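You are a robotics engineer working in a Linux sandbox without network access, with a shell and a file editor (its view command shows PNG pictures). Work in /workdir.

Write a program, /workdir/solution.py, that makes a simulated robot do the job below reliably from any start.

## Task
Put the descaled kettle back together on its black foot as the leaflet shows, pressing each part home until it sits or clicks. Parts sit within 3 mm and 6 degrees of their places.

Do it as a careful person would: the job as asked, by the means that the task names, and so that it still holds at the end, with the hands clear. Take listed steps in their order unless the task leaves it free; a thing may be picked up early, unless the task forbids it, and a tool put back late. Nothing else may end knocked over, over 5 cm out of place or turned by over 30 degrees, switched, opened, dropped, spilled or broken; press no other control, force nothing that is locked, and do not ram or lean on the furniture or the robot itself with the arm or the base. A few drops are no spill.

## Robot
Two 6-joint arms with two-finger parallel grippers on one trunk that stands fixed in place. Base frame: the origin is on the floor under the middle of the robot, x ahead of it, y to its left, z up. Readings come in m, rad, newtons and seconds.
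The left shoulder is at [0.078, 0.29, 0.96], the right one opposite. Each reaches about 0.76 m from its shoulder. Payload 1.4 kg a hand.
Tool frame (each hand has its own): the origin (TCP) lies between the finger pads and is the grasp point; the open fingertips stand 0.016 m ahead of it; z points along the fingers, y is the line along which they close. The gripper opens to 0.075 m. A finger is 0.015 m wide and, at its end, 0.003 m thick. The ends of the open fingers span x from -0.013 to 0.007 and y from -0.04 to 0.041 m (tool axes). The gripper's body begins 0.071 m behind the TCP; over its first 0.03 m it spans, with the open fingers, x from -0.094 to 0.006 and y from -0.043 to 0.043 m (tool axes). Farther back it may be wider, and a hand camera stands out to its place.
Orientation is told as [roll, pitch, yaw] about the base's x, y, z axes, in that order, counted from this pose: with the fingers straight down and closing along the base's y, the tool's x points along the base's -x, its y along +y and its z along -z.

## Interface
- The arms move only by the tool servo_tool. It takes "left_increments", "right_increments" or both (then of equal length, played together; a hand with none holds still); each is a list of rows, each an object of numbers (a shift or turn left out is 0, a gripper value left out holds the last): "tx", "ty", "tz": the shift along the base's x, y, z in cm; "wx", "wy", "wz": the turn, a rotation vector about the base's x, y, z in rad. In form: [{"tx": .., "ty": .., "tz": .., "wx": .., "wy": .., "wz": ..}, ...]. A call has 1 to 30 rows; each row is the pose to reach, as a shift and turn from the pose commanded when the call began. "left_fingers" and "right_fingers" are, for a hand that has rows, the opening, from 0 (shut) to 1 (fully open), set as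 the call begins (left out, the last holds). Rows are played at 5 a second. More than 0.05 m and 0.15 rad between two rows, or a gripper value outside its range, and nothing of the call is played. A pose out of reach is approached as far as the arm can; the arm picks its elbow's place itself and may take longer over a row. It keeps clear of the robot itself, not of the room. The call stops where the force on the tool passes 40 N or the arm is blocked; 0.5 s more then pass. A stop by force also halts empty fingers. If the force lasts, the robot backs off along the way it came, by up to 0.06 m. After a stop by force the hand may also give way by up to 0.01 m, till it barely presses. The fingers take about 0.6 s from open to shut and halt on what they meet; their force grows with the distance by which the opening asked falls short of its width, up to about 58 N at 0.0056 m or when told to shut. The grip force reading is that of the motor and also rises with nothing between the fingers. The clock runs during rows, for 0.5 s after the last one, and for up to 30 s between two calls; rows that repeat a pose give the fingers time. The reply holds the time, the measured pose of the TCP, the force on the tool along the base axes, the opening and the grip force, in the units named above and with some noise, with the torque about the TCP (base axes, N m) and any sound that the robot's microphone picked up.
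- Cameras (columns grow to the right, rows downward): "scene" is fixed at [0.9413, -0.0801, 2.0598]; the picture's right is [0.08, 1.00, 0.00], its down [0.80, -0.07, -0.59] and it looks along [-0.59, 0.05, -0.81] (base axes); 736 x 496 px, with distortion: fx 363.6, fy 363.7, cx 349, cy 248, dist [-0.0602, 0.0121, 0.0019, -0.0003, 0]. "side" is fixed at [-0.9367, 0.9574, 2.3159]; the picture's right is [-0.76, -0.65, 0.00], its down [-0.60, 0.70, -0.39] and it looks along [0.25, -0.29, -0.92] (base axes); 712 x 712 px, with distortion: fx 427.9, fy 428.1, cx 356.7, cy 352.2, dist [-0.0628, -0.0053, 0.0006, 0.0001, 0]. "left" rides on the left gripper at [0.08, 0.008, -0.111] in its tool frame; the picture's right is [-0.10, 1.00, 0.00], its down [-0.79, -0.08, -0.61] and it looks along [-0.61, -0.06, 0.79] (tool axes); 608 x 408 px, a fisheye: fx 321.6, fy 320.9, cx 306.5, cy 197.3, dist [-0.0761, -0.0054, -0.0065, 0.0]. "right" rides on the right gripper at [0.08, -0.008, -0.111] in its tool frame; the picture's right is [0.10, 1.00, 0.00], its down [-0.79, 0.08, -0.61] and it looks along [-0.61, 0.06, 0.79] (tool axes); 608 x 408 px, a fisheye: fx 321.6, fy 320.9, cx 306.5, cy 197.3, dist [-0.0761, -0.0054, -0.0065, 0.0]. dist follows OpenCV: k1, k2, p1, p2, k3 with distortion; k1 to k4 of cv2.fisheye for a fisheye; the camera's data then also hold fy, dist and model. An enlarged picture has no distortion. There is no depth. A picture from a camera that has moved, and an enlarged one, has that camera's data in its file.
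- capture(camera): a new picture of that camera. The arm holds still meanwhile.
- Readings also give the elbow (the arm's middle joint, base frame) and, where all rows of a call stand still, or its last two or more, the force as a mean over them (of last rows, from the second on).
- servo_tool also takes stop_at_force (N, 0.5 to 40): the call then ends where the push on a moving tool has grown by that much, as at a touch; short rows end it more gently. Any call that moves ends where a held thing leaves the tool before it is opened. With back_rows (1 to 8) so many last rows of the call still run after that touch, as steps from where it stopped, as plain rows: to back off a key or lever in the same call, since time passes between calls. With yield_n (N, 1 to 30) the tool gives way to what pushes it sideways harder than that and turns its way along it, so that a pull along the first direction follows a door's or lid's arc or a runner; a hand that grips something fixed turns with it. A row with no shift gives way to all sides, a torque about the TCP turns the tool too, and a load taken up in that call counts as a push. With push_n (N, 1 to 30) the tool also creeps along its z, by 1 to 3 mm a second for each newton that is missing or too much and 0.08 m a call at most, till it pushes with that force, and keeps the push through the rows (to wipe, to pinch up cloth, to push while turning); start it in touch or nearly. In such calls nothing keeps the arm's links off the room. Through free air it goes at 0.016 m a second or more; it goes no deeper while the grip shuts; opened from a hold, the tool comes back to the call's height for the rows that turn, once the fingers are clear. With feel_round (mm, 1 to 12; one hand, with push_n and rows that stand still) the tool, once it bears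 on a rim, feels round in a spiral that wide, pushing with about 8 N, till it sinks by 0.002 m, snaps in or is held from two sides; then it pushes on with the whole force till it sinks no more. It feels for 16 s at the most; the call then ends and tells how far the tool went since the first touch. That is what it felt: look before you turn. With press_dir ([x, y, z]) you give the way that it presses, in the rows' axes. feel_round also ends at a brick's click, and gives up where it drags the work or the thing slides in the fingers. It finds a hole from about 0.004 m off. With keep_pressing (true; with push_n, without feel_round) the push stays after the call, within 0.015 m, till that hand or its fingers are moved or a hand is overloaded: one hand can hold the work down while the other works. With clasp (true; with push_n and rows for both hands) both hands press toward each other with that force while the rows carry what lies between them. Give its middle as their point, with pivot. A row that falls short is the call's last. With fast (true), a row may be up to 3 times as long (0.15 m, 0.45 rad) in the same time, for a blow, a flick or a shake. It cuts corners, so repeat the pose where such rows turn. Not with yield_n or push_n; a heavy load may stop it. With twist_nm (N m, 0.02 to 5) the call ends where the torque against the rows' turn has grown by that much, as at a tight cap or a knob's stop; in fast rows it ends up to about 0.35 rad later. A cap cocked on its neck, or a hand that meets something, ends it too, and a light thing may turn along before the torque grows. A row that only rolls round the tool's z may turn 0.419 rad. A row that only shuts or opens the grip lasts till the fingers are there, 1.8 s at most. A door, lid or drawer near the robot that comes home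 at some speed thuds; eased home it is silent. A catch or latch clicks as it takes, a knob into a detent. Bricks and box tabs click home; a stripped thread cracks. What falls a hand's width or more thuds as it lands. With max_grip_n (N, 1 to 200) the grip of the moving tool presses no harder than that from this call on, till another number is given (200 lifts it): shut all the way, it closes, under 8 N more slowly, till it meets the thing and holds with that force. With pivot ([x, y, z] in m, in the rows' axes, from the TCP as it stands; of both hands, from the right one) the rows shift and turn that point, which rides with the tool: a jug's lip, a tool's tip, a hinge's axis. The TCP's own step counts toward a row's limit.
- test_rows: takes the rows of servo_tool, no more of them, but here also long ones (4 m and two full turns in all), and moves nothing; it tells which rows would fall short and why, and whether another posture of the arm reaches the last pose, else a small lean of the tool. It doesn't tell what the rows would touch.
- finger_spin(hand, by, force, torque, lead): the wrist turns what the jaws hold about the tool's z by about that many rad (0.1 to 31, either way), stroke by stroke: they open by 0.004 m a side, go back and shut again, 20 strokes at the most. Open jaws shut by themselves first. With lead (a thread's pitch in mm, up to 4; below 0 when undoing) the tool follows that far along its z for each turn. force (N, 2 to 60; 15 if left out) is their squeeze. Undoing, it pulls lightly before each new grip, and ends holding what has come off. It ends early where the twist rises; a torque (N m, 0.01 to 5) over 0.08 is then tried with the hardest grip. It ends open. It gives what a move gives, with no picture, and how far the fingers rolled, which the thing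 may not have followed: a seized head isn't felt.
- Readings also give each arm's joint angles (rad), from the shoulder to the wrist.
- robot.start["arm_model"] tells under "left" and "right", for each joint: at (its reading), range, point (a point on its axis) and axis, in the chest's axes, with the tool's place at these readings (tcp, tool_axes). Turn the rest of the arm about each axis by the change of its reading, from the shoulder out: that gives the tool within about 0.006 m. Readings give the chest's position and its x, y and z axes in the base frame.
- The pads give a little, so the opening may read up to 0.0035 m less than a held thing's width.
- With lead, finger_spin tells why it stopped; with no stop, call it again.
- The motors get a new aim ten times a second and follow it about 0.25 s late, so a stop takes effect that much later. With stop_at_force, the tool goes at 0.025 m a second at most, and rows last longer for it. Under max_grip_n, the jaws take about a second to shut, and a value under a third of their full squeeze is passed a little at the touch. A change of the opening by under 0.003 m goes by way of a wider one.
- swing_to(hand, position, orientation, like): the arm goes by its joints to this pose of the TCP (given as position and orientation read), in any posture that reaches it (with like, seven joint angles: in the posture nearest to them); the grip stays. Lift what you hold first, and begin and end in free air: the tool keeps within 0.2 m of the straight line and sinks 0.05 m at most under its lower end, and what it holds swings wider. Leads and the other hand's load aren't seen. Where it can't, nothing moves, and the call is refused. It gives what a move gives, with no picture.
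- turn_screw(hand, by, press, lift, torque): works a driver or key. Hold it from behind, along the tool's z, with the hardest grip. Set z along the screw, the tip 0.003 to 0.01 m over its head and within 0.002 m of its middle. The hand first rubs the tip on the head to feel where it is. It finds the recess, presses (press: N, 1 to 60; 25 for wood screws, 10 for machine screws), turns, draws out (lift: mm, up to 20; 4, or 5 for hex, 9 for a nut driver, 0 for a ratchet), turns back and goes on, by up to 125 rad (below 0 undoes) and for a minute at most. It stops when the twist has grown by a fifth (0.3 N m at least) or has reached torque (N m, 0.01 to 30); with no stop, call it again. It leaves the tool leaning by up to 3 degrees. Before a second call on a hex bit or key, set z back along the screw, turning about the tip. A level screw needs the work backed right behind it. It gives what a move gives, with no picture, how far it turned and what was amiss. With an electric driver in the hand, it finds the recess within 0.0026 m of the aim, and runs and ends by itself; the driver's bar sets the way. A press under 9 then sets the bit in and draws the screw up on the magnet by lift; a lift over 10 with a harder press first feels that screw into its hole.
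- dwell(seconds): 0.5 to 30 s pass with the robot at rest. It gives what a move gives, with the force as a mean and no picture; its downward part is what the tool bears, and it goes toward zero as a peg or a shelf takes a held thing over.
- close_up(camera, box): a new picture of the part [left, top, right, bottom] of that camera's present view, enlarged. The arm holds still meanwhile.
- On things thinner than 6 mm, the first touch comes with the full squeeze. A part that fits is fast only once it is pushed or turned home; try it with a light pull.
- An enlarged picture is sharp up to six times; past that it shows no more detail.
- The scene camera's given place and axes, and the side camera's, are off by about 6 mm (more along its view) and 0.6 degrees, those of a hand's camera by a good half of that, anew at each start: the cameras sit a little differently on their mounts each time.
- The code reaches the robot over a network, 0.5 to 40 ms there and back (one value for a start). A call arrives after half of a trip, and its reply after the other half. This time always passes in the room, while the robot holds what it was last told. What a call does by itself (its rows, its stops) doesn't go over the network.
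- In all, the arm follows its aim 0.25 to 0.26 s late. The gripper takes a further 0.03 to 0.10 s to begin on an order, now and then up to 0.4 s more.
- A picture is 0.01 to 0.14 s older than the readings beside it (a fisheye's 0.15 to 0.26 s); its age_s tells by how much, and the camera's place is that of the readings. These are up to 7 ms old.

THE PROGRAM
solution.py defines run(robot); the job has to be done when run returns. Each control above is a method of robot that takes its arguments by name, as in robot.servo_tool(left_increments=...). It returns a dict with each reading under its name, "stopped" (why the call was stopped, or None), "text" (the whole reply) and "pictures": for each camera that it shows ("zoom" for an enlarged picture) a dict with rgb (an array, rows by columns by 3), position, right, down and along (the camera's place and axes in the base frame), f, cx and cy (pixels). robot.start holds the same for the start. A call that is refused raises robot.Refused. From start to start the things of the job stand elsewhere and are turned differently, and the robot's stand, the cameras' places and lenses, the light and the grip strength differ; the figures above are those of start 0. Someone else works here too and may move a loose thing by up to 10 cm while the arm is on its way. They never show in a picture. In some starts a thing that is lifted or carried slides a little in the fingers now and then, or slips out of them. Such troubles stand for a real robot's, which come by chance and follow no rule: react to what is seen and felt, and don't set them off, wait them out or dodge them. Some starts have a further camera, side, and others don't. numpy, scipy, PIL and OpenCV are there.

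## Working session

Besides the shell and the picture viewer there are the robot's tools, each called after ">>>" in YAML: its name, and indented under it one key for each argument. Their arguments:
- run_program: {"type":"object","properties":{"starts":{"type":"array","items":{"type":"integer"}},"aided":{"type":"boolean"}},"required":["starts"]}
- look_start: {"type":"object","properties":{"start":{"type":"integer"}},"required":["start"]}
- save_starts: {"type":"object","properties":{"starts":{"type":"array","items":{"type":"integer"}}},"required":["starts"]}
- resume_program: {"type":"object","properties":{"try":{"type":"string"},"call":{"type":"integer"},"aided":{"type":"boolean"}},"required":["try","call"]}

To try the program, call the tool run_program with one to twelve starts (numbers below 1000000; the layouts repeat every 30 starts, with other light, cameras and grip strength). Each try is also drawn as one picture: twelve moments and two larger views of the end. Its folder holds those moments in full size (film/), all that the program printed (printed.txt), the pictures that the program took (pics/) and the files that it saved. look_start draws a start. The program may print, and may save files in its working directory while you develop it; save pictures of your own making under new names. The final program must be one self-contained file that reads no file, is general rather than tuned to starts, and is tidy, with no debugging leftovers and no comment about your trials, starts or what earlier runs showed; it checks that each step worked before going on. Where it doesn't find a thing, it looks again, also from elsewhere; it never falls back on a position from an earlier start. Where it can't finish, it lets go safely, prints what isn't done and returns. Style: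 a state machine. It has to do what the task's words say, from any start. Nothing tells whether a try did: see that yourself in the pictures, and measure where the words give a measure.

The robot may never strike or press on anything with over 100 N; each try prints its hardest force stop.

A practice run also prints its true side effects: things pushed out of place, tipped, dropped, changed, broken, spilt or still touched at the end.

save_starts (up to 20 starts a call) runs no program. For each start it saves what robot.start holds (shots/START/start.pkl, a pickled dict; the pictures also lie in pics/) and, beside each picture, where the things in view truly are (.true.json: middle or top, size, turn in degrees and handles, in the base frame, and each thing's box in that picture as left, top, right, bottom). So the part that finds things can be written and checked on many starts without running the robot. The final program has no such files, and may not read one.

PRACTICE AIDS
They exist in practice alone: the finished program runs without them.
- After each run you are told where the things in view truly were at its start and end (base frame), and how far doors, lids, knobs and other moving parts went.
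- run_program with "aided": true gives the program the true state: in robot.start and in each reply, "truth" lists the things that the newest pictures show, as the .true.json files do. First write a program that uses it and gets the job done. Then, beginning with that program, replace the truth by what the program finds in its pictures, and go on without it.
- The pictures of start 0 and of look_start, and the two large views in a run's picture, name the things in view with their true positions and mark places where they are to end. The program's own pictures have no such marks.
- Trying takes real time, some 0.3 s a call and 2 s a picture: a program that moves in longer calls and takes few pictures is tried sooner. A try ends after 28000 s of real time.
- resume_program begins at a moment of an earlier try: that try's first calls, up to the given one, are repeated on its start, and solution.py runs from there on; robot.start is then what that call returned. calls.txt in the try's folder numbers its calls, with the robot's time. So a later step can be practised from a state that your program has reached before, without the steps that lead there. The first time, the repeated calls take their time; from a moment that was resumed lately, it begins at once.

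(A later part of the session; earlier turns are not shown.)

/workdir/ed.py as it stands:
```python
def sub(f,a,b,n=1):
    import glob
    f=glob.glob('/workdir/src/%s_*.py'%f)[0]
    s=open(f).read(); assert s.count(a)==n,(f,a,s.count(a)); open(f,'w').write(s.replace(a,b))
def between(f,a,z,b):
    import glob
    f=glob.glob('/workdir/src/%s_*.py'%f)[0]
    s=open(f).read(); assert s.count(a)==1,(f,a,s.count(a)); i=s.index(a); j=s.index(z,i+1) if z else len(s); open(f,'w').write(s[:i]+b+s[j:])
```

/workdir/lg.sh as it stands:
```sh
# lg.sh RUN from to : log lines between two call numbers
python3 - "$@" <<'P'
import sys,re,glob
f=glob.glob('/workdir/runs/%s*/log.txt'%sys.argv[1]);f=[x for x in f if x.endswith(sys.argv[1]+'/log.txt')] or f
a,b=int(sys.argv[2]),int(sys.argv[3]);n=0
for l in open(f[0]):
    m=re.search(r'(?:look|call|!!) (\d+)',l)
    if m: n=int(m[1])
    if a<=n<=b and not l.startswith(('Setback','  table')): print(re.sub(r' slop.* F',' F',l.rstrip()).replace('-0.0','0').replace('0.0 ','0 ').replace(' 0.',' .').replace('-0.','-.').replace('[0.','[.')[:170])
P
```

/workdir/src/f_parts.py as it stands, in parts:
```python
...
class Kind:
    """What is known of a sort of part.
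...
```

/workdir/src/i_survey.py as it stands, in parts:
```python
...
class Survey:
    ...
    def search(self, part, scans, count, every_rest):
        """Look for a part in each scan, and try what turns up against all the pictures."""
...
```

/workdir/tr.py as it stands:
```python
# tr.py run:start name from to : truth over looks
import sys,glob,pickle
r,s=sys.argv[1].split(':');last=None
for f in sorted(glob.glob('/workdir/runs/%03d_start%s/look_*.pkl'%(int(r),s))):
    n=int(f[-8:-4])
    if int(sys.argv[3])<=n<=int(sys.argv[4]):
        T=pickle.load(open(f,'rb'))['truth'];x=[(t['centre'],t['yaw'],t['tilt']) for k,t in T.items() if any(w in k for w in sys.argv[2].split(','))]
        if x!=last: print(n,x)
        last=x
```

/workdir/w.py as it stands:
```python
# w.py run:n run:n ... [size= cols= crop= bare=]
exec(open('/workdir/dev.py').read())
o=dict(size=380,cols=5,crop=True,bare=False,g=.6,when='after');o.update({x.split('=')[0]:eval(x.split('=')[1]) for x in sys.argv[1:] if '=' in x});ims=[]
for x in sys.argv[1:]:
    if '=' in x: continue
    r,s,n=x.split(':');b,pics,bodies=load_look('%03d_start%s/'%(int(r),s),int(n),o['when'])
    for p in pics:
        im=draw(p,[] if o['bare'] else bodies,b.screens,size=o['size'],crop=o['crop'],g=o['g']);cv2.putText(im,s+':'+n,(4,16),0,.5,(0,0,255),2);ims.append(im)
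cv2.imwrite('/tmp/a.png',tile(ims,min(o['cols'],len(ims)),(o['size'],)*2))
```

```bash
cd /workdir && for r in 028_start18 028_start31 028_start32 032_start64 032_start68; do echo "-- $r"; awk '/ pinch /{p=$0} /held d/{h=h "|" substr($0,index($0,"held d")+7,32)} /grip [0-9]/{h=""} /^   \[.*left the tool/{print p; print h; print}' runs/$r/log.txt | sed 's/  */ /g' | cut -c1-190; done; cat runs/0{28,29,32}*/log.txt | grep " pinch " | grep -v "\[None" | sed 's/ [lr][0-9.]*\[.*pad/ /; s/from.*//; s/first //; s/second //' | sed 's/  */ /g' | sort | uniq -c | awk '{printf "%s; ", $0}' | sed 's/  */ /g'; echo; sed -n 135,258p src/f_parts.py
```

```text
-- 028_start18
handle r2.6[31/7 52/4] pinch [ 0. 0. 35.] pad [-1. 0. 8.] from [ 0.45 -0.1 0.75] to [0.42 0.07 0.78] rise 23 call 560
|[0.4 -0.2 -0.6] [0.4 0.1 -0.0] s
 [574] stopped in row 8 (right hand): the held thing left the tool; the commanded pose is now the measured one
-- 028_start31
heating plate l0.3[6/7 0/7] pinch [ 0. 0. 18.] pad [-1. 0. 7.] from [0.41 0.11 0.75] to [0.52 0.21 0.75] rise 22 call 58
|[-0.4 -0.0 -0.4] [0.0 -0.2 0.0] 
 [75] stopped in row 7 (left hand): the held thing left the tool; the commanded pose is now the measured one
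-- 028_start32
foot r0.2[10/7 10/4] pinch [-13.64 -50.9 31. ] pad [-1. -0. 9.] from [0.44 0.04 0.74] to [ 0.38 -0.02 0.74] rise 12 call 120
|[-3.9 -0.4 0.1] [0.4 -0.0 3.7] s|[-3.9 -0.4 0.1] [0.4 -0.0 3.7] s
 [132] head pan, tilt: [0.026, 1.087] | stopped in row 21 (right hand): the held thing left the tool; the commanded pose is now the measured one
-- 032_start64
handle r3.8[44/7 45/4] pinch [ 0. 0. 35.] pad [-0. 0. 9.5] from [0.53 0.07 0.75] to [0.42 0.05 0.78] rise 23 call 581
|[0.2 -0.4 -0.5] [1.0 -0.0 0.0] s
 [599] stopped in row 10 (right hand): the held thing left the tool; the commanded pose is now the measured one
-- 032_start68
limescale filter r2.3[33/7 33/2] pinch [ 0. 0. 45.] pad [-1. 0. 7.] from [ 0.43 -0.36 0.75] to [ 0.36 -0.1 0.86] rise 51 call 418
|[0.0 0.1 1.5] [-0.5 -3.2 -0.7] s
 [432] heard: thud | stopped in row 28 (right hand): the held thing left the tool; the commanded pose is now the measured one
 33 control block [ 0. 0. 11.] ; 4 control block [-3.5 0. 12. ] ; 3 foot [-1. -0. 9.] ; 34 foot [-1. 0. 9.] ; 2 handle [ 0. 0. 11.] ; 1 handle [-0. 0. 11.] ; 12 handle [-0. 0. 9.5] ; 7 handle [-1. 0. 6.] ; 25 handle [-1. 0. 8.] ; 3 handle [-2. 0. 2.] ; 28 handle [0. 0. 9.5] ; 52 heating plate [-1. 0. 7.] ; 5 jug [-6. -0. 2.] ; 34 jug [-6. 0. 2.] ; 4 knob [ 0. 0. 11.] ; 18 knob [-0. 0. 11.] ; 11 knob [-1. 0. 7.] ; 1 knob [-2. 0. 2.] ; 34 lid [ 0. 0. 11.] ; 4 limescale filter [ 2.5 0. 12. ] ; 1 limescale filter [-0. 0. 11.] ; 45 limescale filter [-1. 0. 7.] ; 7 limescale filter [-2. 0. 2.] ; 1 limescale filter [-3.5 0. 12. ] ; 17 pilot lens [ 0. 0. 11.] ; 2 pilot lens [ 0. 0. 13.7] ; 14 pilot lens [ 2.5 0. 12. ] ; 3 pilot lens [ 4.2 0. 13.7] ; 24 pilot lens [-0. 0. 11.] ; 3 pilot lens [-0. 0. 13.7] ; 2 pilot lens [-1. 0. 7.] ; 1 pilot lens [-3.5 0. 12. ]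 ; 23 rocker cap [ 0. 0. 11.] ; 6 rocker cap [ 2.5 0. 12. ] ; 2 rocker cap [ 4.2 0. 13.7] ; 9 rocker cap [-0. 0. 11.] ; 1 rocker cap [-1. 0. 7.] ; 32 seal ring [ 0. 0. 11.] ; 32 steam pipe [-1. 0. 7.] ; 19 switch block [ 0. 0. 11.] ; 2 switch block [ 2.5 0. 12. ] ; 5 switch block [-0. 0. 11.] ; 9 switch block [-1. 0. 7.] ; 7 switch block [-3.5 0. 12. ] ; 72 thermostat [ 0. 0. 11.] ; 1 thermostat [ 0. 0. 13.7] ; 1 thermostat [ 2.5 0. 12. ] ; 3 thermostat [-0. 0. 11.] ; 3 thermostat [-1. 0. 7.] ; 4 water gauge [ 2.5 0. 12. ] ; 27 water gauge [-1. 0. 7.] ; 1 water gauge [-2. 0. 2.] ; 
    (degrees) after which only details tell it from what it was; askew: the tilt (degrees) that it goes in with;
    catch: about what push (N) makes it click, if it does.
    """

    ROUND = 24
    PADS = (((0, 11), 0.5), ((-1, 7), 0.1), ((-2, 2), 0.0), ((-6, 7), 0.8), ((2.5, 12), 1.1), ((-3.5, 12), 1.0),
            ((0, 13.7), 1.6), ((4.2, 13.7), 2.4))

    def __init__(self, shape, paint, turns, entry, pinches, spots, drops=(0, 2, 4), steepest=180, pads=PADS, usual=np.s_[:1],
                 weight=0.2, approach=0, reversible=False, twins=(), askew=1.2, catch=0):
        self.shape, self.paint, self.turns, self.entry, self.askew, self.catch = shape, paint, turns, entry * MM, askew, catch
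        self.weight, self.centre, self.approach = weight, shape.skin.mean(0), max(approach, entry + 12) * MM
        self.inside = max(0.7 * entry, entry - 4) * MM
        self.spots, self.drops = np.array(spots, float) * MM, np.array(drops) * MM
        self.spins = np.array([upright(yaw=2 * math.pi * k / turns) for k in range(turns)])
        self.flips = [np.eye(4)] + [turned(np.eye(4), EX * math.pi, shape.middle)] * reversible
        self.twins = [turned(np.eye(4), np.multiply(twin, DEG), shape.middle * EZ) for twin in twins]
        self._take_grasps([grasp for pinch in pinches for grasp in self._grasps(pinch, steepest, pads)])
        self.tree, self.girth = cKDTree(shape.skin), np.median(np.ptp(shape.skin, axis=0)) / 2
        self.rests = self._rests()
        self.name, self.usual_rests = None, self.rests[usual]
        angles = [self._tipping_angle(rest) / DEG for rest in self.rests]
        self.steady_rests = [(rest, (20 / angle) ** 2) for rest, angle in zip(self.rests, angles)
                             if angle > (8.5 if np.abs(rest[2, :3]).max() > 0.99 else 13.5)]

    def _grasps(self, pinch, steepest, pads):
        for side in (1, -1)[:1 if self.turns > 1 and not any(pinch.point[:2]) and not pinch.axis[2] else 2]:
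            for lean in (np.add.outer((-180, -90, 0, 90), (10, 20, 27, 33, 38, 45, 52, 57, 63, 70, 80, 90))).ravel():
                y = side * pinch.axis
                z = rot(y * lean * DEG) @ (EX if pinch.axis[2] else -EZ)
                R = np.array([np.cross(y, z), y, z]).T
                for (across, ahead), penalty in pads if abs(lean) <= steepest else ():
                    point = np.multiply(pinch.point, MM)
                    yield Grasp(pose(R, point - R @ (across, 0, ahead) * MM), point, pinch.width * MM, pinch.penalty + penalty)

    def yaws(self, rest, step):
        """The headings, some degrees apart, in which a rest looks different."""
        return np.arange(0, 360 / (self.turns if abs(rest[2, 2]) > 0.99 else 1), step) * DEG

    def variants(self, T):
        """The poses that look like T; a round part's first one has its x level."""
        if self.turns == self.ROUND and abs(T[2, 2]) < 0.999:
            T = T @ upright(yaw=math.atan2(-T[2, 0], T[2, 1]))
        return np.concatenate([T @ flip @ self.spins for flip in self.flips])

    def nearest(self, T, other):
        """T, turned about its z so that it looks the same and is nearest to another pose."""
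        R = T[:3, :3].T @ other[:3, :3]
        yaw, pitch = math.atan2(R[1, 0] - R[0, 1], R[0, 0] + R[1, 1]), 2 * math.pi / self.turns
        return T @ upright(yaw=yaw if self.turns == self.ROUND else round(yaw / pitch) * pitch)

    def _take_grasps(self, grasps):
        self.grasps = grasps
        self.tools, _, self.widths, self.penalties = map(np.array, zip(*grasps))

    def with_holds(self, spurned, present):
        """The same kind, with the present grasp if there is one, and wary of grasps like some that have failed."""
        kind = copy.copy(self)
        kind._take_grasps(self.grasps + [present] * bool(present))
        unlike = np.linalg.norm((kind.tools - np.reshape(spurned, (-1, 1, 4, 4))) * (1, 1, 1, 150), axis=(2, 3))
        kind.wariness = 0.4 * np.exp(-unlike ** 2).sum(0)
        kind.penalties += kind.wariness
        return kind

    def tipping_into(self, rest):
        """Poses with a side of the part level, from which it tips into a rest by itself."""
        for side in (EX, EY, -EX, -EY) if self.turns < self.ROUND else [unit(rest[2, :3] * (1, 1, 0))]:
            if 0.8 < rest[2, :3] @ side < 0.95:
                T = turned(rest, swing(rest[:3, :3] @ side, EZ), carry(rest, self.centre))
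                yield shifted(T, -EZ * carry(T, self.shape.skin)[:, 2].min())

    def _tipping_angle(self, rest):
        points = carry(rest, np.vstack([self.shape.skin, self.shape.core])) - carry(rest, self.centre)
        depth = -points[:, 2].min()
        base = points[points[:, 2] < 0.6 * MM - depth] @ spokes(np.arange(16) * math.pi / 8).T
        return math.atan2(base.max(0).min(), depth)

    def _rests(self):
        """The ways it can lie on a level top at z = 0, standing first and then the steadiest."""
        shape = self.shape
        points = np.vstack([shape.skin, shape.core + shape.facing * shape.rounding[:, None]])
        planes = ConvexHull(points - self.centre).equations
        planes = planes[np.argsort(-planes[:, 3])]
        downs = []
        for down, height in zip(planes[:, :3], -planes[:, 3]):
            if all((self.spins[:, :3, :3] @ other @ down).max() < 0.95 for other in downs):
                if (planes[:, :3] @ down * height + planes[:, 3]).max() < 1e-6:
                    downs.append(down)
        rotations = [rot(swing(down, -EZ)) for down in sorted(downs, key=lambda down: down[2] > -0.99)]
        return [pose(R, -np.r_[(R @ shape.middle)[:2], (points @ R[2]).min()]) for R in rotations]


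def make_kinds():
    def circle(radius, z):
        return spokes((np.arange(6) + 0.5) * math.pi / 3) * radius + EZ * z

    round_, headings = Kind.ROUND, np.outer(range(12, 350, 6), EZ)
    deep, firm = [((-6, 2), 0.0)], [((-2, 2), 0.0), ((-1, 6), 0.0), ((-1, 8), 0.2), ((0, 9.5), 0.7), ((-5, 8), 0.8), ((0, 11), 1.6)]
    kinds = {
        "foot": Kind(foot_shape(), "black", 1, 0,
                     [Pinch(out * 52.7 + EZ * 31, out, 9.5) for out in spokes(np.arange(45, 330, 15) * DEG)],
                     [], steepest=50, pads=(((-1, 9), 0.0),), weight=1.2, twins=headings),
        "block": Kind(block_shape(), "grey", 2, 14,
                      [Pinch((0, y, z), EX, 30, y / 24) for y in (0, 12, 24) for z in (10, 4)] + [Pinch((5, 0, 7), EZ, 14, 1)],
                      [(0, 0, 14)], twins=[180 * EX]),
        "thermostat": Kind(thermostat_shape(), "yellow", round_, 8,
                           [Pinch((0, 0, 15.5), EX, 19), Pinch((0, 0, 12.5), EX, 19, 0.3), Pinch((0, 0, 4), EX, 15, 0.5)],
                           [(0, 0, 18)], catch=7),
        "plate": Kind(plate_shape(), "copper", round_, 10, [Pinch((0, 0, 18), EX, 18)], [(0, 0, 26)], steepest=60, weight=1.2),
        "seal": Kind(seal_shape(), "red", round_, 7, [Pinch((49, 0, 14), EX, 5)], circle(49, 18), steepest=50),
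        "jug": Kind(jug_shape(), "steel", 1, 11,
                    [Pinch(out * 56.2 + EZ * 116, out, 4) for out in spokes(np.r_[45:136:15, -135:-44:15] * DEG)],
                    circle(56.2, 125), steepest=50, pads=deep, weight=2, approach=31, twins=headings, askew=0.8, catch=8),
        "pipe": Kind(pipe_shape(), "cream", round_, 26,
                     [Pinch((0, 0, 65), EX, 11), Pinch((0, 0, 50), EX, 11, 0.5), Pinch((0, 0, 35), EX, 11, 0.5)],
                     [(0, 0, 70)], drops=(0, 8, 15), approach=91, reversible=True),
        "filter": Kind(filter_shape(), "cream", 1, 36,
                       [Pinch((0, 0, 45), EY, 34), Pinch((0, 0, 25), EY, 34, 0.5), Pinch((11, 0, 45), EY, 4, 0.5),
                        Pinch((0, 10, 25), EZ, 50, 1), Pinch((0, -10, 25), EZ, 50, 1),
                        Pinch((0, 12, 15), EX, 4, 1), Pinch((0, -12, 15), EX, 4, 1)], [(3, 0, 50)], drops=(0, 12, 22),
                       usual=np.s_[2:5], approach=73),
        "gauge": Kind(gauge_shape(), "blue", round_, 26,
                      [Pinch((0, 0, 88), EX, 13), Pinch((0, 0, 70), EX, 13, 0.5), Pinch((0, 0, 50), EX, 13, 0.5)],
                      [(0, 0, 96)], reversible=True),
```

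```bash
cd /workdir && cat > /tmp/e1.py <<'EOF'
from ed import *
sub('f','''                           [(0, 0, 18)], catch=7),''','''                           [(0, 0, 18)], pads=Kind.PADS[:6], catch=7),''')
EOF
PYTHONPATH=. python3 /tmp/e1.py; sh lg.sh 032_start65 395 500 | sed 's/held d/h/; s/  */ /g' | cut -c1-150; grep " pinch " runs/032_start65/log.txt | grep "^jug" | sed 's/  */ /g'
```

```text
 look 395 g0/3 .73 .37 h [1.0 -.6 0] [.3 .5 -.1] MISS [4.2 2.0 11.0] [.6 -.5 .8] F -1.5
 look 398 g0/3 .74 .39 h [.1 -.4 .2] [.2 0 -.1] MISS [3.7 2.4 13.5] [.6 -.2 .8] F -4.5
 look 404 g0/3 .73 .37 h [0 -.1 .0] [0 0 -.1] MISS [.7 1.2 13.9] [.4 .3 -.2] F -3.0
 bear 0: Fz .7 short [-.1 .2 7.6]
 look 407 g0/3 .73 .38 h [0 .5 -.3] [-.3 .1 .1] MISS [.4 1.0 11.6] [-.1 -.3 -.4] F .7
 rub: Fz -.4 short [1.6 -.7 .3]
 look 410 g0/3 .74 .40 h [.4 -.1 -.1] [.1 .3 0] MISS [4.2 2.3 11.5] [.3 -.2 1.4] F -.4
 look 413 g0/3 .74 .38 h [0 -.3 .2] [.1 0 -.1] MISS [3.9 2.2 12.1] [.2 -.1 .2] F -4.3
 look 418 g0/3 .73 .41 h [0 -.1 .1] [0 0 0] MISS [-1.7 -1.6 15.7] [-.1 -.1 -.4] F -1.6
 look 424 g0/3 .73 .41 h [0 0 .0] [0 0 0] MISS [-1.6 -.9 15.7] [-.2 0 -.2] F -3.0
 look 433 g0/3 .74 .40 h [0 0 .0] [0 0 0] MISS [-.4 -.5 15.4] [-.2 -.2 -.1] F -2.4
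 bear 0: Fz 1.0 short [.3 -.9 6.0]
 look 436 g0/3 .74 .40 h [.1 .8 -.5] [-.4 .1 .1] MISS [.6 -1.3 11.6] [.1 -.7 .2] F 1.0
 rub: Fz -.2 short [2.9 .4 .3]
 look 439 g0/3 .75 .39 h [.3 .1 -.2] [0 .2 .0] MISS [4.1 .1 11.5] [.3 -.7 1.0] F -.2
 look 442 g0/3 .75 .42 h [.1 -.7 .4] [.3 0 -.2] MISS [3.2 .4 11.9] [.3 -.4 -.5] F -4.6
 look 448 g0/3 .74 .40 h [0 -.1 .1] [0 0 0] MISS [.9 .2 15.2] [-.2 -.1 .4] F -2.6
 bear 0: Fz 3.4 short [-.4 -.5 6.2]
 look 451 g0/3 .76 .42 h [.4 1.3 -1.0] [-.6 .3 .2] MISS [2.5 -.7 11.5] [.3 -.7 .3] F 3.4
 rub: Fz 1.6 short [1.3 .1 .1]
 look 454 g0/3 .76 .40 h [1.0 .2 -.5] [-.1 .6 .0] MISS [4.2 .7 11.2] [.8 -.6 .3] F 1.6
 look 457 g0/3 .76 .42 h [.2 -1.3 .7] [.5 -.1 -.4] MISS [2.3 1.8 13.6] [.8 0 -1.1] F -4.4
 look 467 g0/3 .75 .42 h [0 -.2 .1] [.1 0 0] MISS [-2.1 .6 15.5] [.2 .7 -.2] F -2.0
 look 473 g0/3 .75 .41 h [0 0 .0] [0 0 0] MISS [-1.0 .3 14.1] [.2 .5 -.4] F -1.4
 look 483 g0/3 .74 .39 h [0 0 .0] [0 0 0] MISS [-1.4 1.0 13.8] [.3 .4 .0] F -3.6
 bear 0: Fz .2 short [-1.0 -.2 6.8]
 look 486 g0/3 .74 .42 h [0 .8 -.5] [-.4 .1 .2] MISS [-.7 1.2 11.4] [.4 -.8 -.3] F .2
 rub: Fz .2 short [3.5 -.4 -.1]
 look 489 g0/3 .75 .41 h [.3 .2 -.3] [-.1 .2 .0] MISS [4.1 2.6 11.6] [.5 -.6 .8] F .2
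 look 492 g0/3 .75 .42 h [.1 -.8 .4] [.3 -.1 -.2] MISS [3.2 2.8 11.9] [.5 -.2 .7] F -3.7
!! 493 the jug does not go in < put_in put_in _enter
== RECOVER jug call 493 t 852 cpu 142 MB 303
== CHOOSE jug call 496 t 861 cpu 142 MB 303
jug l0.2[None 24/7] pinch [-35.19 44.04 113.82] pad [. . .] from [ .4 05 .81] to [.45 .23 .75] rise 22 call 496
 look 499 g0/3 .77 h [0 0 .1] [0 0 0] F .6
 look 499 g0/7 .77 h [0 0 .1] [0 0 0] F .6
 bear 1: Fz 6.2 short [-.4 -.3 3.0]
jug l0.4[20/7 20/4] pinch [-39.74 39.74 116. ] pad [-6. 0. 2.] from [0.58 0.3 0.75] to [ 0.4 -0.05 0.78] rise 31 call 313
jug l0.2[None 24/7] pinch [-35.19 44.04 113.82] pad [0. 0. 0.] from [ 0.4 -0.05 0.81] to [0.45 0.23 0.75] rise 22 call 496
jug l0.3[10/7 10/4] pinch [-28.1 48.67 116. ] pad [-6. 0. 2.] from [0.45 0.23 0.75] to [ 0.39 -0.05 0.78] rise 31 call 507
jug l1.3[None 20/4] pinch [-22.67 51.66 114.97] pad [0. 0. 0.] from [ 0.4 -0.05 0.81] to [ 0.39 -0.05 0.78] rise 31 call 639
jug l0.2[None 27/7] pinch [-22.6 51.51 113.87] pad [0. 0. 0.] from [ 0.4 -0.05 0.81] to [0.45 0.23 0.75] rise 22 call 788
jug l0.3[10/7 10/4] pinch [-14.55 54.29 116. ] pad [-6. -0. 2.] from [0.45 0.23 0.75] to [ 0.39 -0.05 0.78] rise 31 call 799
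jug l1.4[None 20/4] pinch [ -9.73 55.57 116.92] pad [0. 0. 0.] from [ 0.4 -0.05 0.81] to [ 0.39 -0.05 0.78] rise 31 call 890
```

```bash
cd /workdir && sh lg.sh 032_start65 313 1000 | grep "MISS\|bear\|rub\|!!\|heard" | sed 's/ *look \([0-9]*\) g[^ ]* \(.*\) held d.*MISS/\1:/; s/  */ /g; s/ F .*//; s/bear 0: Fz.*short/B/; s/rub.*/R/' | tr '\n' ' ' | sed 's/\([0-9]*: [^:]*\) B /\n\1 B /g' | cut -c1-150; python3 tr.py 32:65 foot 313 1000; sed -n 20,62p src/f_parts.py | grep -A7 "def jug_shape\|def foot_shape\|def seal_shape\|def plate_shape"
```

```text
332: [-.5 .6 35.6] [0 0 .1] 332: [-.5 .6 35.6] [0 0 .1] 342: [.5 .4 13.8] [.3 .4 .9] 349: [.7 -.2 14.7] [.3 .3 .4] 
357: [0 -.3 14.6] [.4 .5 .4]  B [-.1 -.6 6.8] 360: [.9 .1 11.1] [.5 -.5 .3]  R 363: [3.9 .2 11.5] [.2 -.5 .2] 366: [3.0 1.1 14.0] [.3 -.3 -.4] 
371: [-.8 .6 13.5] [.2 .3 .2]  B [.3 -.2 6.9] 374: [1.1 .1 11.3] [0 -.5 .1]  R 377: [4.3 1.6 10.9] [.5 -.6 .2] 380: [3.2 2.5 13.6] [.6 -.2 -.3] 386: [
389: [.1 -1.5 13.7] [0 .2 .3]  B [-.1 -1.8 5.4] 392: [.8 -1.7 10.7] [.5 -.7 .5]  R 395: [4.2 2.0 11.0] [.6 -.5 .8] 398: [3.7 2.4 13.5] [.6 -.2 .8] 
404: [.7 1.2 13.9] [.4 .3 -.2]  B [-.1 .2 7.6] 407: [.4 1.0 11.6] [-.1 -.3 -.4]  R 410: [4.2 2.3 11.5] [.3 -.2 1.4] 413: [3.9 2.2 12.1] [.2 -.1 .2] 41
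433: [-.4 -.5 15.4] [-.2 -.2 -.1]  B [.3 -.9 6.0] 436: [.6 -1.3 11.6] [.1 -.7 .2]  R 439: [4.1 .1 11.5] [.3 -.7 1.0] 442: [3.2 .4 11.9] [.3 -.4 -.5] 
448: [.9 .2 15.2] [-.2 -.1 .4]  B [-.4 -.5 6.2] 451: [2.5 -.7 11.5] [.3 -.7 .3]  R 454: [4.2 .7 11.2] [.8 -.6 .3] 457: [2.3 1.8 13.6] [.8 0 -1.1] 467:
483: [-1.4 1.0 13.8] [.3 .4 .0]  B [-1.0 -.2 6.8] 486: [-.7 1.2 11.4] [.4 -.8 -.3]  R 489: [4.1 2.6 11.6] [.5 -.6 .8] 492: [3.2 2.8 11.9] [.5 -.2 .7] 
538: [.2 .2 15.9] [-.1 .2 -.3]  B [-.7 -1.7 6.1] 541: [1.9 .2 11.2] [.9 -1.4 .5]  R 544: [1.6 4.6 11.4] [1.8 .2 .3] 547: [1.1 4.6 16.2] [1.9 .3 .2] 55
579: [-1.1 .6 14.6] [.2 .4 -.2]  B [-.8 -1.1 7.2] 582: [1.1 -.3 11.5] [.2 -1.1 .5]  R 585: [2.1 .9 10.8] [2.2 .1 .2] 588: [1.2 1.4 13.9] [2.3 .5 .1] 5
607: [0 -1.5 13.7] [.4 .4 .5]  B [-.6 -.1 7.9] 610: [.6 -.8 12.4] [-.1 -.5 .4]  R 613: [3.6 -.8 11.8] [.7 -.5 .1] 616: [2.4 .6 14.7] [.8 -.2 -.6] 
626: [.4 .7 14.6] [.7 .3 .1]  B [.4 -.4 7.9] 629: [1.7 .6 12.0] [.3 -.6 .2]  R 632: [3.7 2.8 11.3] [1.2 -.8 .4] 635: [2.3 3.8 15.3] [1.3 -.5 -.8] !! 6
651: [-.1 -.6 14.1] [0 0 -.3]  B [1.2 -1.4 6.6] 654: [1.8 -1.1 11.8] [.2 -.9 .2]  R 657: [3.8 0 11.8] [.7 -.3 -.1] 660: [2.6 1.0 12.3] [.8 -.1 -1.1] 
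665: [-.9 .6 14.8] [.1 .4 .2]  B [-.5 -1.7 4.5] 668: [.5 1.0 10.1] [1.7 -1.0 -.1]  R 671: [3.9 1.4 11.9] [.1 -.7 .3] 674: [2.5 2.5 13.4] [.3 -.2 .5] 
682: [.1 -.9 13.7] [0 0 -.3]  B [-1.0 -1.2 6.7] 685: [.3 -1.2 11.8] [.3 -.7 .3]  R 688: [3.1 -1.7 12.2] [.4 -.3 .3] 691: [1.5 -.3 13.1] [.6 .1 -.7] 70
708: [.2 1.0 13.9] [.5 .3 0]  B [-.2 -.1 8.3] 711: [.9 .6 12.6] [-.1 -.5 0]  R 714: [3.6 -.7 12.5] [.1 -.5 .8] 717: [1.7 1.1 13.6] [.4 0 -.7] 721: [-1
732: [-1.3 -.6 13.9] [.3 .3 .1]  B [.1 -.1 8.5] 735: [.4 -1.5 12.8] [-.3 -.7 .1]  R 738: [4.0 1.7 12.3] [.5 -.6 1.1] 741: [2.6 2.9 13.0] [.7 -.2 -.2] 
761: [1.1 -.1 14.8] [.1 .2 .1]  B [-.7 -.7 6.5] 764: [2.0 -.6 11.9] [.5 -1.2 -.3]  R 767: [3.4 -1.2 12.7] [.3 -.4 0] 770: [1.8 -.2 13.6] [.4 .1 -.2] 
775: [-1.3 1.5 15.7] [.2 .3 -.1]  B [-.7 -1.6 5.7] 778: [-.6 .3 11.3] [1.0 -1.1 .2]  R 781: [3.9 2.8 12.9] [0 -.4 1.1] 784: [3.2 3.1 14.3] [-.1 -.3 .3
840: [-.3 .5 13.3] [.3 0 .4]  B [-.6 -.4 7.5] 843: [2.0 -.8 12.4] [-.2 -1.1 -.1]  R 846: [1.8 1.3 11.0] [2.0 -.3 -.2] 849: [1.2 2.0 12.7] [2.1 -.2 0] 
860: [-.6 1.0 14.6] [.4 .4 .5]  B [-.7 .7 7.8] 863: [.7 1.0 12.5] [-.3 -.9 .7]  R 866: [-.9 2.1 10.7] [1.5 .4 .4] 869: [-2.6 3.5 13.2] [1.8 .8 .3] 
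877: [-.2 -.8 14.8] [0 .3 -.6]  B [-.8 -1.5 5.6] 880: [1.8 -1.0 11.4] [.8 -1.6 .2]  R 883: [3.2 .6 11.4] [1.9 -.2 .1] 886: [2.8 .9 13.2] [2.0 -.1 .3] 
900: [-.2 -.5 14.2] [0 .1 -.7]  B [-.2 -2.1 5.7] 903: [1.7 -1.4 11.2] [.5 -1.5 .3]  R 906: [4.0 .3 11.1] [1.4 -.6 .1] 909: [3.7 .6 12.5] [1.5 -.5 -.7]
917: [-.8 .3 14.1] [.5 .4 -.2]  B [.4 -.9 7.9] 920: [1.0 -.5 12.5] [-.3 -.7 -1.6]  R 923: [-.9 1.1 8.0] [.6 .3 -.6] 926: [-1.6 1.3 13.6] [.7 .4 -.7] 
929: [.5 -1.2 14.5] [.3 .2 -.4]  B [-.6 -.1 1.2] 932: [-.4 -.3 4.2] [.2 .1 -.2]  [933] heard: snap  bear 3: Fz 2.9 short [-1.1 .5 -.6]  look 938 g0/4 
972: [.5 -.3 30.1] [.2 .1 .0]  B [.3 -.8 -1.1] 975: [-.6 -.7 17.3] [-.3 .4 .0]  bear 3: Fz 6.0 short [-.6 -.5 -.7]  bear 
6: Fz 5.3 short [-.2 -.6 -.9]  look 982 g0/4 .62 .73 .44 free d [0 -.3 .3] [-.1 .1 .0] MISS [.2 -.1 .4] [-.2 0 0]  B [2.1 1.4 1.1] 
316 [([0.403, -0.033, 0.765], 63.0, 0)]
363 [([0.404, -0.033, 0.765], 63.0, 0)]
544 [([0.404, -0.032, 0.765], 63.0, 0)]
668 [([0.404, -0.032, 0.765], 62.0, 0)]
866 [([0.404, -0.032, 0.765], 61.0, 0)]
906 [([0.404, -0.031, 0.765], 61.0, 0)]
def plate_shape():
    coil = spokes(np.arange(13) * math.pi / 6)[:, :2] * 3.5 + (29, 5.8)
    shape = Shape(2).rod("steel", 51.5, 0, 2.4).lathe("copper", coil, smooth=True)
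    shape.step = 1.2
    return shape.lathe("steel", [(9, 2.4), (9, 25), (8, 26), (0, 26)]).finish()


def seal_shape():
    return Shape(1.6).lathe("red", [(46.5, 0), (51.5, 0), (51.5, 16.7), (50.7, 18), (46.5, 18), (46.5, 0)]).finish()


def jug_shape():
    def spout(points):
        x, y, z = points.T / MM
        bulge = np.exp(-(np.arctan2(y, -x) / 0.42) ** 2) * np.clip((z - 95) / 30, 0, 1) ** 2
        return points * (1 + np.outer((np.abs(np.hypot(x, y) - 56.5) < 2) * bulge * 4 / 57, (1, 1, 0)))

    shape = Shape(2).lathe("steel", [(55.5, 0), (57, 0), (57, 125), (55.5, 125), (55.5, 0)])
    shape.step = 1.4
```

```bash
cd /workdir && python3 w.py 32:65:433 32:65:436 cols=2 size=700 g=.55
```

```text
(no output)
```

View /tmp/a.png

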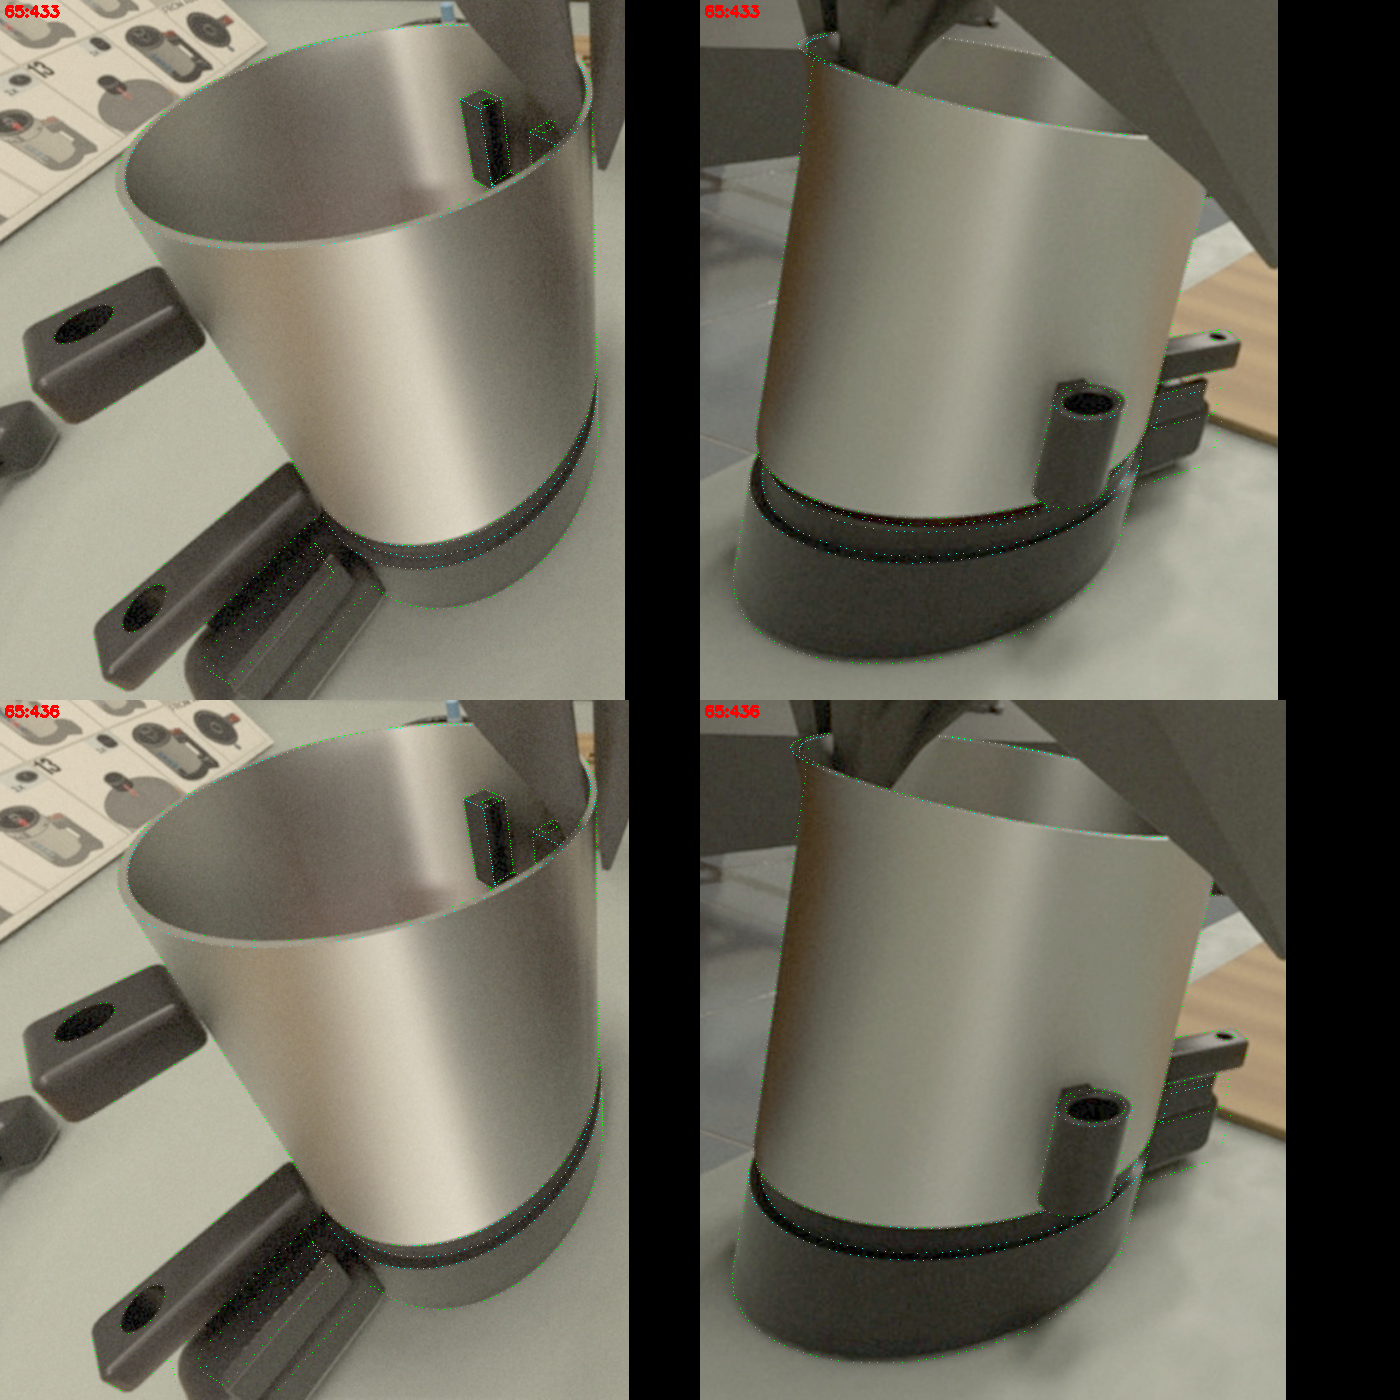

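```bash
cd /workdir && cat > land2.py <<'EOF'
import re,glob,sys,numpy as np,collections
rows=[];att=collections.defaultdict(list)
for f in sorted(glob.glob('/workdir/runs/*/log.txt')):
    if f.split('/')[3][:3] not in sys.argv[1:]: continue
    st=None;pre=None;pend=None
    for l in open(f):
        m=re.match(r'(.*) ([lr])\d+\.\d\[.* (\d+)/\d+\] pinch',l)
        if m: arm=m[2];lean=int(m[3])
        if l.startswith('=='):
            if st=='PUT_IN': att[part].append(k)
            st=l.split()[1];part=re.sub('first |second ','',l.split('  call')[0].split(' ',2)[2]) if st=='PUT_IN' else None;k=0;pend=None;done=False
        if st!='PUT_IN': continue
        m=re.search(r'MISS \[(.*?)\] \[(.*?)\]',l)
        if m:
            v=np.array(m[1].split()+m[2].split(),float)
            if pend is not None: rows.append((f.split('/')[3],part,arm,lean,pend,pre,v,sh));pend=None
            pre=v
        m=re.match(r'  (bear 0|rub).*short \[(.*)\]',l)
        if m and pre is not None:
            pend=m[1];sh=np.array(m[2].split(),float)
            if pend!='rub' and pre[2]>dict(jug=11).get(part,7.5): k+=1
for p,v in att.items(): print(p,sorted(collections.Counter(v).items()))
np.set_printoptions(precision=1,suppress=True,linewidth=200)
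E={'jug':11,'control block':14,'thermostat':8,'heating plate':10,'seal ring':7,'steam pipe':26,'limescale filter':36,'water gauge':26,'handle':11,'switch block':9,'rocker cap':8,'pilot lens':8,'lid':8,'knob':14}
for p,e in E.items():
    R=[r for r in rows if r[1]==p and r[4]=='rub'];ok=[r[6][2]<max(.7*e,e-4) for r in R]
    print(p,'rubs',len(R),'ok',sum(ok))
for r in rows:
    if r[1]=='jug' and r[0]!='032_start65': print(r[0][1:3]+r[0][9:],r[2],r[3],r[4][0],r[5][:3],'->',r[6][:5],r[7])
EOF
python3 land2.py 028 029 032 | sed 's/  */ /g; s/\[ /[/g; s/0\././g'
```

```text
control block [(1, 26), (2, 7)]
thermostat [(0, 6), (1, 63), (2, 2)]
heating plate [(0, 3), (1, 32)]
seal ring [(0, 3), (1, 32)]
jug [(0, 1), (1, 28), (2, 1), (3, 3), (4, 2), (7, 2)]
steam pipe [(1, 21), (2, 11)]
limescale filter [(0, 2), (1, 19), (2, 10), (3, 3)]
water gauge [(1, 21), (2, 11)]
handle [(0, 2), (1, 32)]
switch block [(1, 31), (2, 1)]
rocker cap [(0, 8), (1, 31), (2, 2)]
pilot lens [(0, 3), (1, 37), (4, 1)]
lid [(1, 30)]
knob [(0, 2), (1, 27), (2, 2)]
jug rubs 31 ok 2
control block rubs 0 ok 0
thermostat rubs 5 ok 3
heating plate rubs 6 ok 6
seal ring rubs 3 ok 3
steam pipe rubs 17 ok 17
limescale filter rubs 14 ok 11
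water gauge rubs 3 ok 3
handle rubs 10 ok 10
switch block rubs 9 ok 8
rocker cap rubs 11 ok 10
pilot lens rubs 19 ok 8
lid rubs 13 ok 13
knob rubs 2 ok 2
2818 l 10 b [.5 1.2 12.9] -> [-.3 .5 1.8 -. -.1] [-.6 .7 -1.7]
2830 l 10 b [.3 .1 15. ] -> [-. .6 2.8 -. -.1] [-.5 .5 -.8]
2831 l 38 b [-. .4 14.5] -> [.4 -.1 4.5 -.2 -.1] [-.1 .6 .5]
2832 l 27 b [-.2 .1 14.4] -> [.4 .9 7.1 .1 -. ] [.1 1. 2.9]
2833 l 26 b [-.1 -.5 14.3] -> [. -.1 4.4 -. -. ] [-.2 -.3 .2]
2834 l 20 b [.2 -.2 16.6] -> [.2 1.1 4.9 .3 -. ] [.2 .3 1.1]
2835 l 20 b [-.1 .3 14.4] -> [-.4 .8 3.7 .3 .1] [-.3 .5 -.3]
2836 l 33 b [.3 .3 13.8] -> [-.2 .3 3.7 -. -.1] [-.2 .1 -. ]
2837 l 20 b [-.5 -.2 13.6] -> [1.2 -1.9 1.2 -.2 -.1] [1.4 -1.3 6. ]
2837 l 20 r [1.2 -1.9 1.2] -> [3.9 1.1 1.3 . -.5] [2.3 1.1 1.6]
2837 l 20 b [-.1 .6 15.5] -> [.4 -.1 4.5 -. -.1] [1.1 -.2 .8]
2838 l 38 b [.1 -.2 16.5] -> [.1 .5 5. .1 .2] [.4 .5 .6]
2839 l 38 b [.3 -.1 14.9] -> [1.3 -1.7 12. . . ] [1.5 -1.5 7.9]
2839 l 38 r [1.3 -1.7 12. ] -> [3.6 3.2 1.8 .3 -.9] [.8 2.1 2.2]
2839 l 38 b [-.1 .8 14.3] -> [1.3 -.6 12.2 -.2 -.7] [1.4 -.6 7.6]
2839 l 38 r [1.3 -.6 12.2] -> [3.2 3.8 11.7 .4 -.9] [2.2 4.3 2.3]
2839 l 38 b [.7 -.8 15.2] -> [-.1 -.6 5.9 .1 -. ] [-.3 .4 1.2]
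2935 l 20 b [.4 -.1 14.8] -> [.4 1. 3. . . ] [-.2 .2 -.6]
2940 l 38 b [.6 -. 15. ] -> [.1 .6 4.2 .2 -.1] [.4 .2 .7]
2941 l 27 b [.3 -.3 13.6] -> [-.8 .3 6. .1 .1] [-.6 .2 2.1]
2942 l 45 b [. .6 15.2] -> [-.1 .5 3.9 .4 .2] [.3 -.4 .5]
2943 l 10 b [.4 . 15.5] -> [2.2 -.1 11.5 .4 -1.5] [.2 -.8 5.9]
2943 l 10 r [2.2 -.1 11.5] -> [3.5 -1.4 9.5 .7 .6] [2.3 -3.1 -.2]
2943 l 10 b [-1. .7 14. ] -> [-.4 1. 12.8 -.1 -.7] [-1.1 .3 8.2]
2943 l 10 r [-.4 1. 12.8] -> [3.2 .3 1.1 .7 -. ] [2.8 -1.4 -1.6]
2943 l 10 b [.5 -.9 15.3] -> [.5 .3 12.3 .1 -1. ] [-1.2 . 7.6]
2943 l 10 r [.5 .3 12.3] -> [2.2 -.2 1.5 1.4 .5] [1.7 -1.9 -.4]
2943 l 10 b [.2 .5 14.7] -> [.3 .5 5.2 -.2 .1] [-.1 -.3 1. ]
2944 l 20 b [.3 -.3 13.9] -> [.9 .3 3.7 . -.2] [.1 -.1 .2]
2945 l 27 b [.6 -.2 14.4] -> [-.1 -.2 4.6 . -. ] [-. -.1 .5]
2946 l 33 b [.5 .6 16.1] -> [.6 -. 4.6 -.1 -.1] [-.3 .3 .4]
2947 l 45 b [-.6 .2 15.4] -> [.4 .1 5.5 -.1 .1] [-.3 .2 1.3]
2948 l 10 b [.4 .2 15.6] -> [-.2 -.2 3.9 -.1 .1] [-.1 -.4 -.2]
2949 l 38 b [-.2 .3 15. ] -> [.3 -.1 5.8 -. -.2] [-.6 -. 2. ]
3241 l 27 b [.4 -.1 13.8] -> [-.5 -.1 3.7 -.1 .1] [-.1 .2 -.2]
3260 l 20 b [.4 -.1 15.2] -> [-.1 .1 3.7 . -.1] [.1 -.3 .2]
3261 l 38 b [.4 -.2 13.8] -> [.6 .4 2.7 .2 -.2] [-.2 .5 -1.7]
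3262 l 27 b [.2 -.2 14.7] -> [-1.7 -. 7.9 .1 .3] [-.9 .6 3.1]
3262 l 27 r [-1.7 -. 7.9] -> [-1.9 -.2 4.3 -.1 1. ] [.2 .7 -3. ]
3263 l 27 b [. -. 13.7] -> [.5 .4 5.4 -. -.1] [-.5 . 1. ]
3264 l 20 b [-.1 -. 15.1] -> [.8 .6 5.3 -.1 -.1] [-. .5 1.5]
3267 l 20 b [-. -.6 15.5] -> [.1 -.1 5.6 -.1 -.1] [-.2 -. 1.8]
3268 l 38 b [.3 .1 15. ] -> [.4 -1.1 9. -.5 .1] [.4 -.7 4.8]
3268 l 38 r [.4 -1.1 9. ] -> [.2 .7 1.5 .6 -.2] [.5 .7 -5.3]
3269 l 36 b [.2 -.1 15.3] -> [-.4 .2 3.9 .1 . ] [-.6 .3 .3]
```

```bash
cd /workdir && sed -n 1,24p src/f_parts.py | grep -v '^$'; sed -n 48,58p src/f_parts.py; sed -n 283,294p src/f_parts.py; python3 w.py 32:65:711 32:65:932 cols=2 size=800 g=.4 crop=True; python3 - <<'EOF'
import cv2,numpy as np
a=cv2.imread('/tmp/a.png');t=[a[450:800,0:600],a[330:680,1000:1600],a[1250:1600,0:600],a[1130:1480,1000:1600]]
cv2.imwrite('/tmp/a.png',np.vstack([np.hstack(t[:2]),np.hstack(t[2:])]))
EOF
```

```text
# ------------------------------------------------------------------- parts
# Each part is drawn as it sits in the kettle: z up from its lowest point, x toward the handle.
def foot_shape():
    shape = Shape(2).lathe("black", [(0, 0), (57.5, 0), (57.5, 36.5), (54.7, 36.5), (54.7, 45), (54.2, 46.7), (53.1, 46.7),
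                                     (52.4, 36.5), (48, 36.5), (48, 11)])
    shape.mark("any", spokes(np.arange(72) * math.pi / 36) * 47.9 + EZ * 11, EZ).lathe("any", [(48, 11), (0, 11)])
    for side in (-1, 1):
        shape.lathe("any", [(3, 11), (3, 22.5), (1.8, 24.5), (0, 24.5)], (0, side * 31))
        shape.hull("black", [(x, side * y, z) for x in (62, 90.8) for y, z in ((8.7, 36), (16, 36), (16, 50), (11.5, 50), (8.7, 45))])
    return shape.box("black", (48.5, 100.4), (-15.9, 15.9), (3.4, 36.5), 7.2).finish()
def block_shape():
    shape = Shape(1.2).box("grey", (-15, 15), (-39, 39), (0, 14))
    for side in (-1, 1):
        shape.bore(3.5, (0, side * 31, 14)).bore(8, (0, side * 14, 14))
        shape.bore(3.5, (0, side * 31, 0), -EZ).bore(8, (0, side * 14, 0), -EZ)
        shape.patch("brass", (side * 11.3, side * 13.8), (-20, 20), 14.3)
    return shape.finish()
    shape.box("black", (56, 105), (-8.1, 8.1), (0, 15), 3.2).bore(4.35, (95, 0, 15))
    shape.box("black", (56, 80), (-10, 10), (88, 103), 3).bore(4.35, (71, 0, 103))
    shape.rod("black", 10, 14, 44, (0, -70)).bore(7.9, (0, -70, 44))
    shape.rod("black", 9, 40, 70, (38, 0)).bore(6.85, (38, 0, 70))
    shape.box("black", (-49.3, -38.7), (-13.2, 13.2), (58, 62))
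    for side in (-1, 1):
        shape.box("black", (-49.3, -38.7), (side * 13.2, side * 26), (58, 98))
        shape.patch("hole", (-46.7, -41.3), (side * 13.2, side * 17.8), 98)
    return shape.finish(spout)


# The leaflet's steps: part, its kind, the part that it sits on, and where on that one (mm).
LEAFLET = [
    ("foot", "foot", None, None),
    ("control block", "block", "foot", (0, 0, 11.7)),
    ("first thermostat", "thermostat", "control block", (0, 14, 6)),
    ("second thermostat", "thermostat", "control block", (0, -14, 6)),
    ("heating plate", "plate", "foot", (0, 0, 37)),
    ("seal ring", "seal", "foot", (0, 0, 39.8)),
    ("jug", "jug", "foot", (0, 0, 36.6)),
    ("steam pipe", "pipe", "jug", (38, 0, 44)),
    ("limescale filter", "filter", "jug", (-44, 0, 62)),
    ("water gauge", "gauge", "jug", (0, -70, 18)),
```

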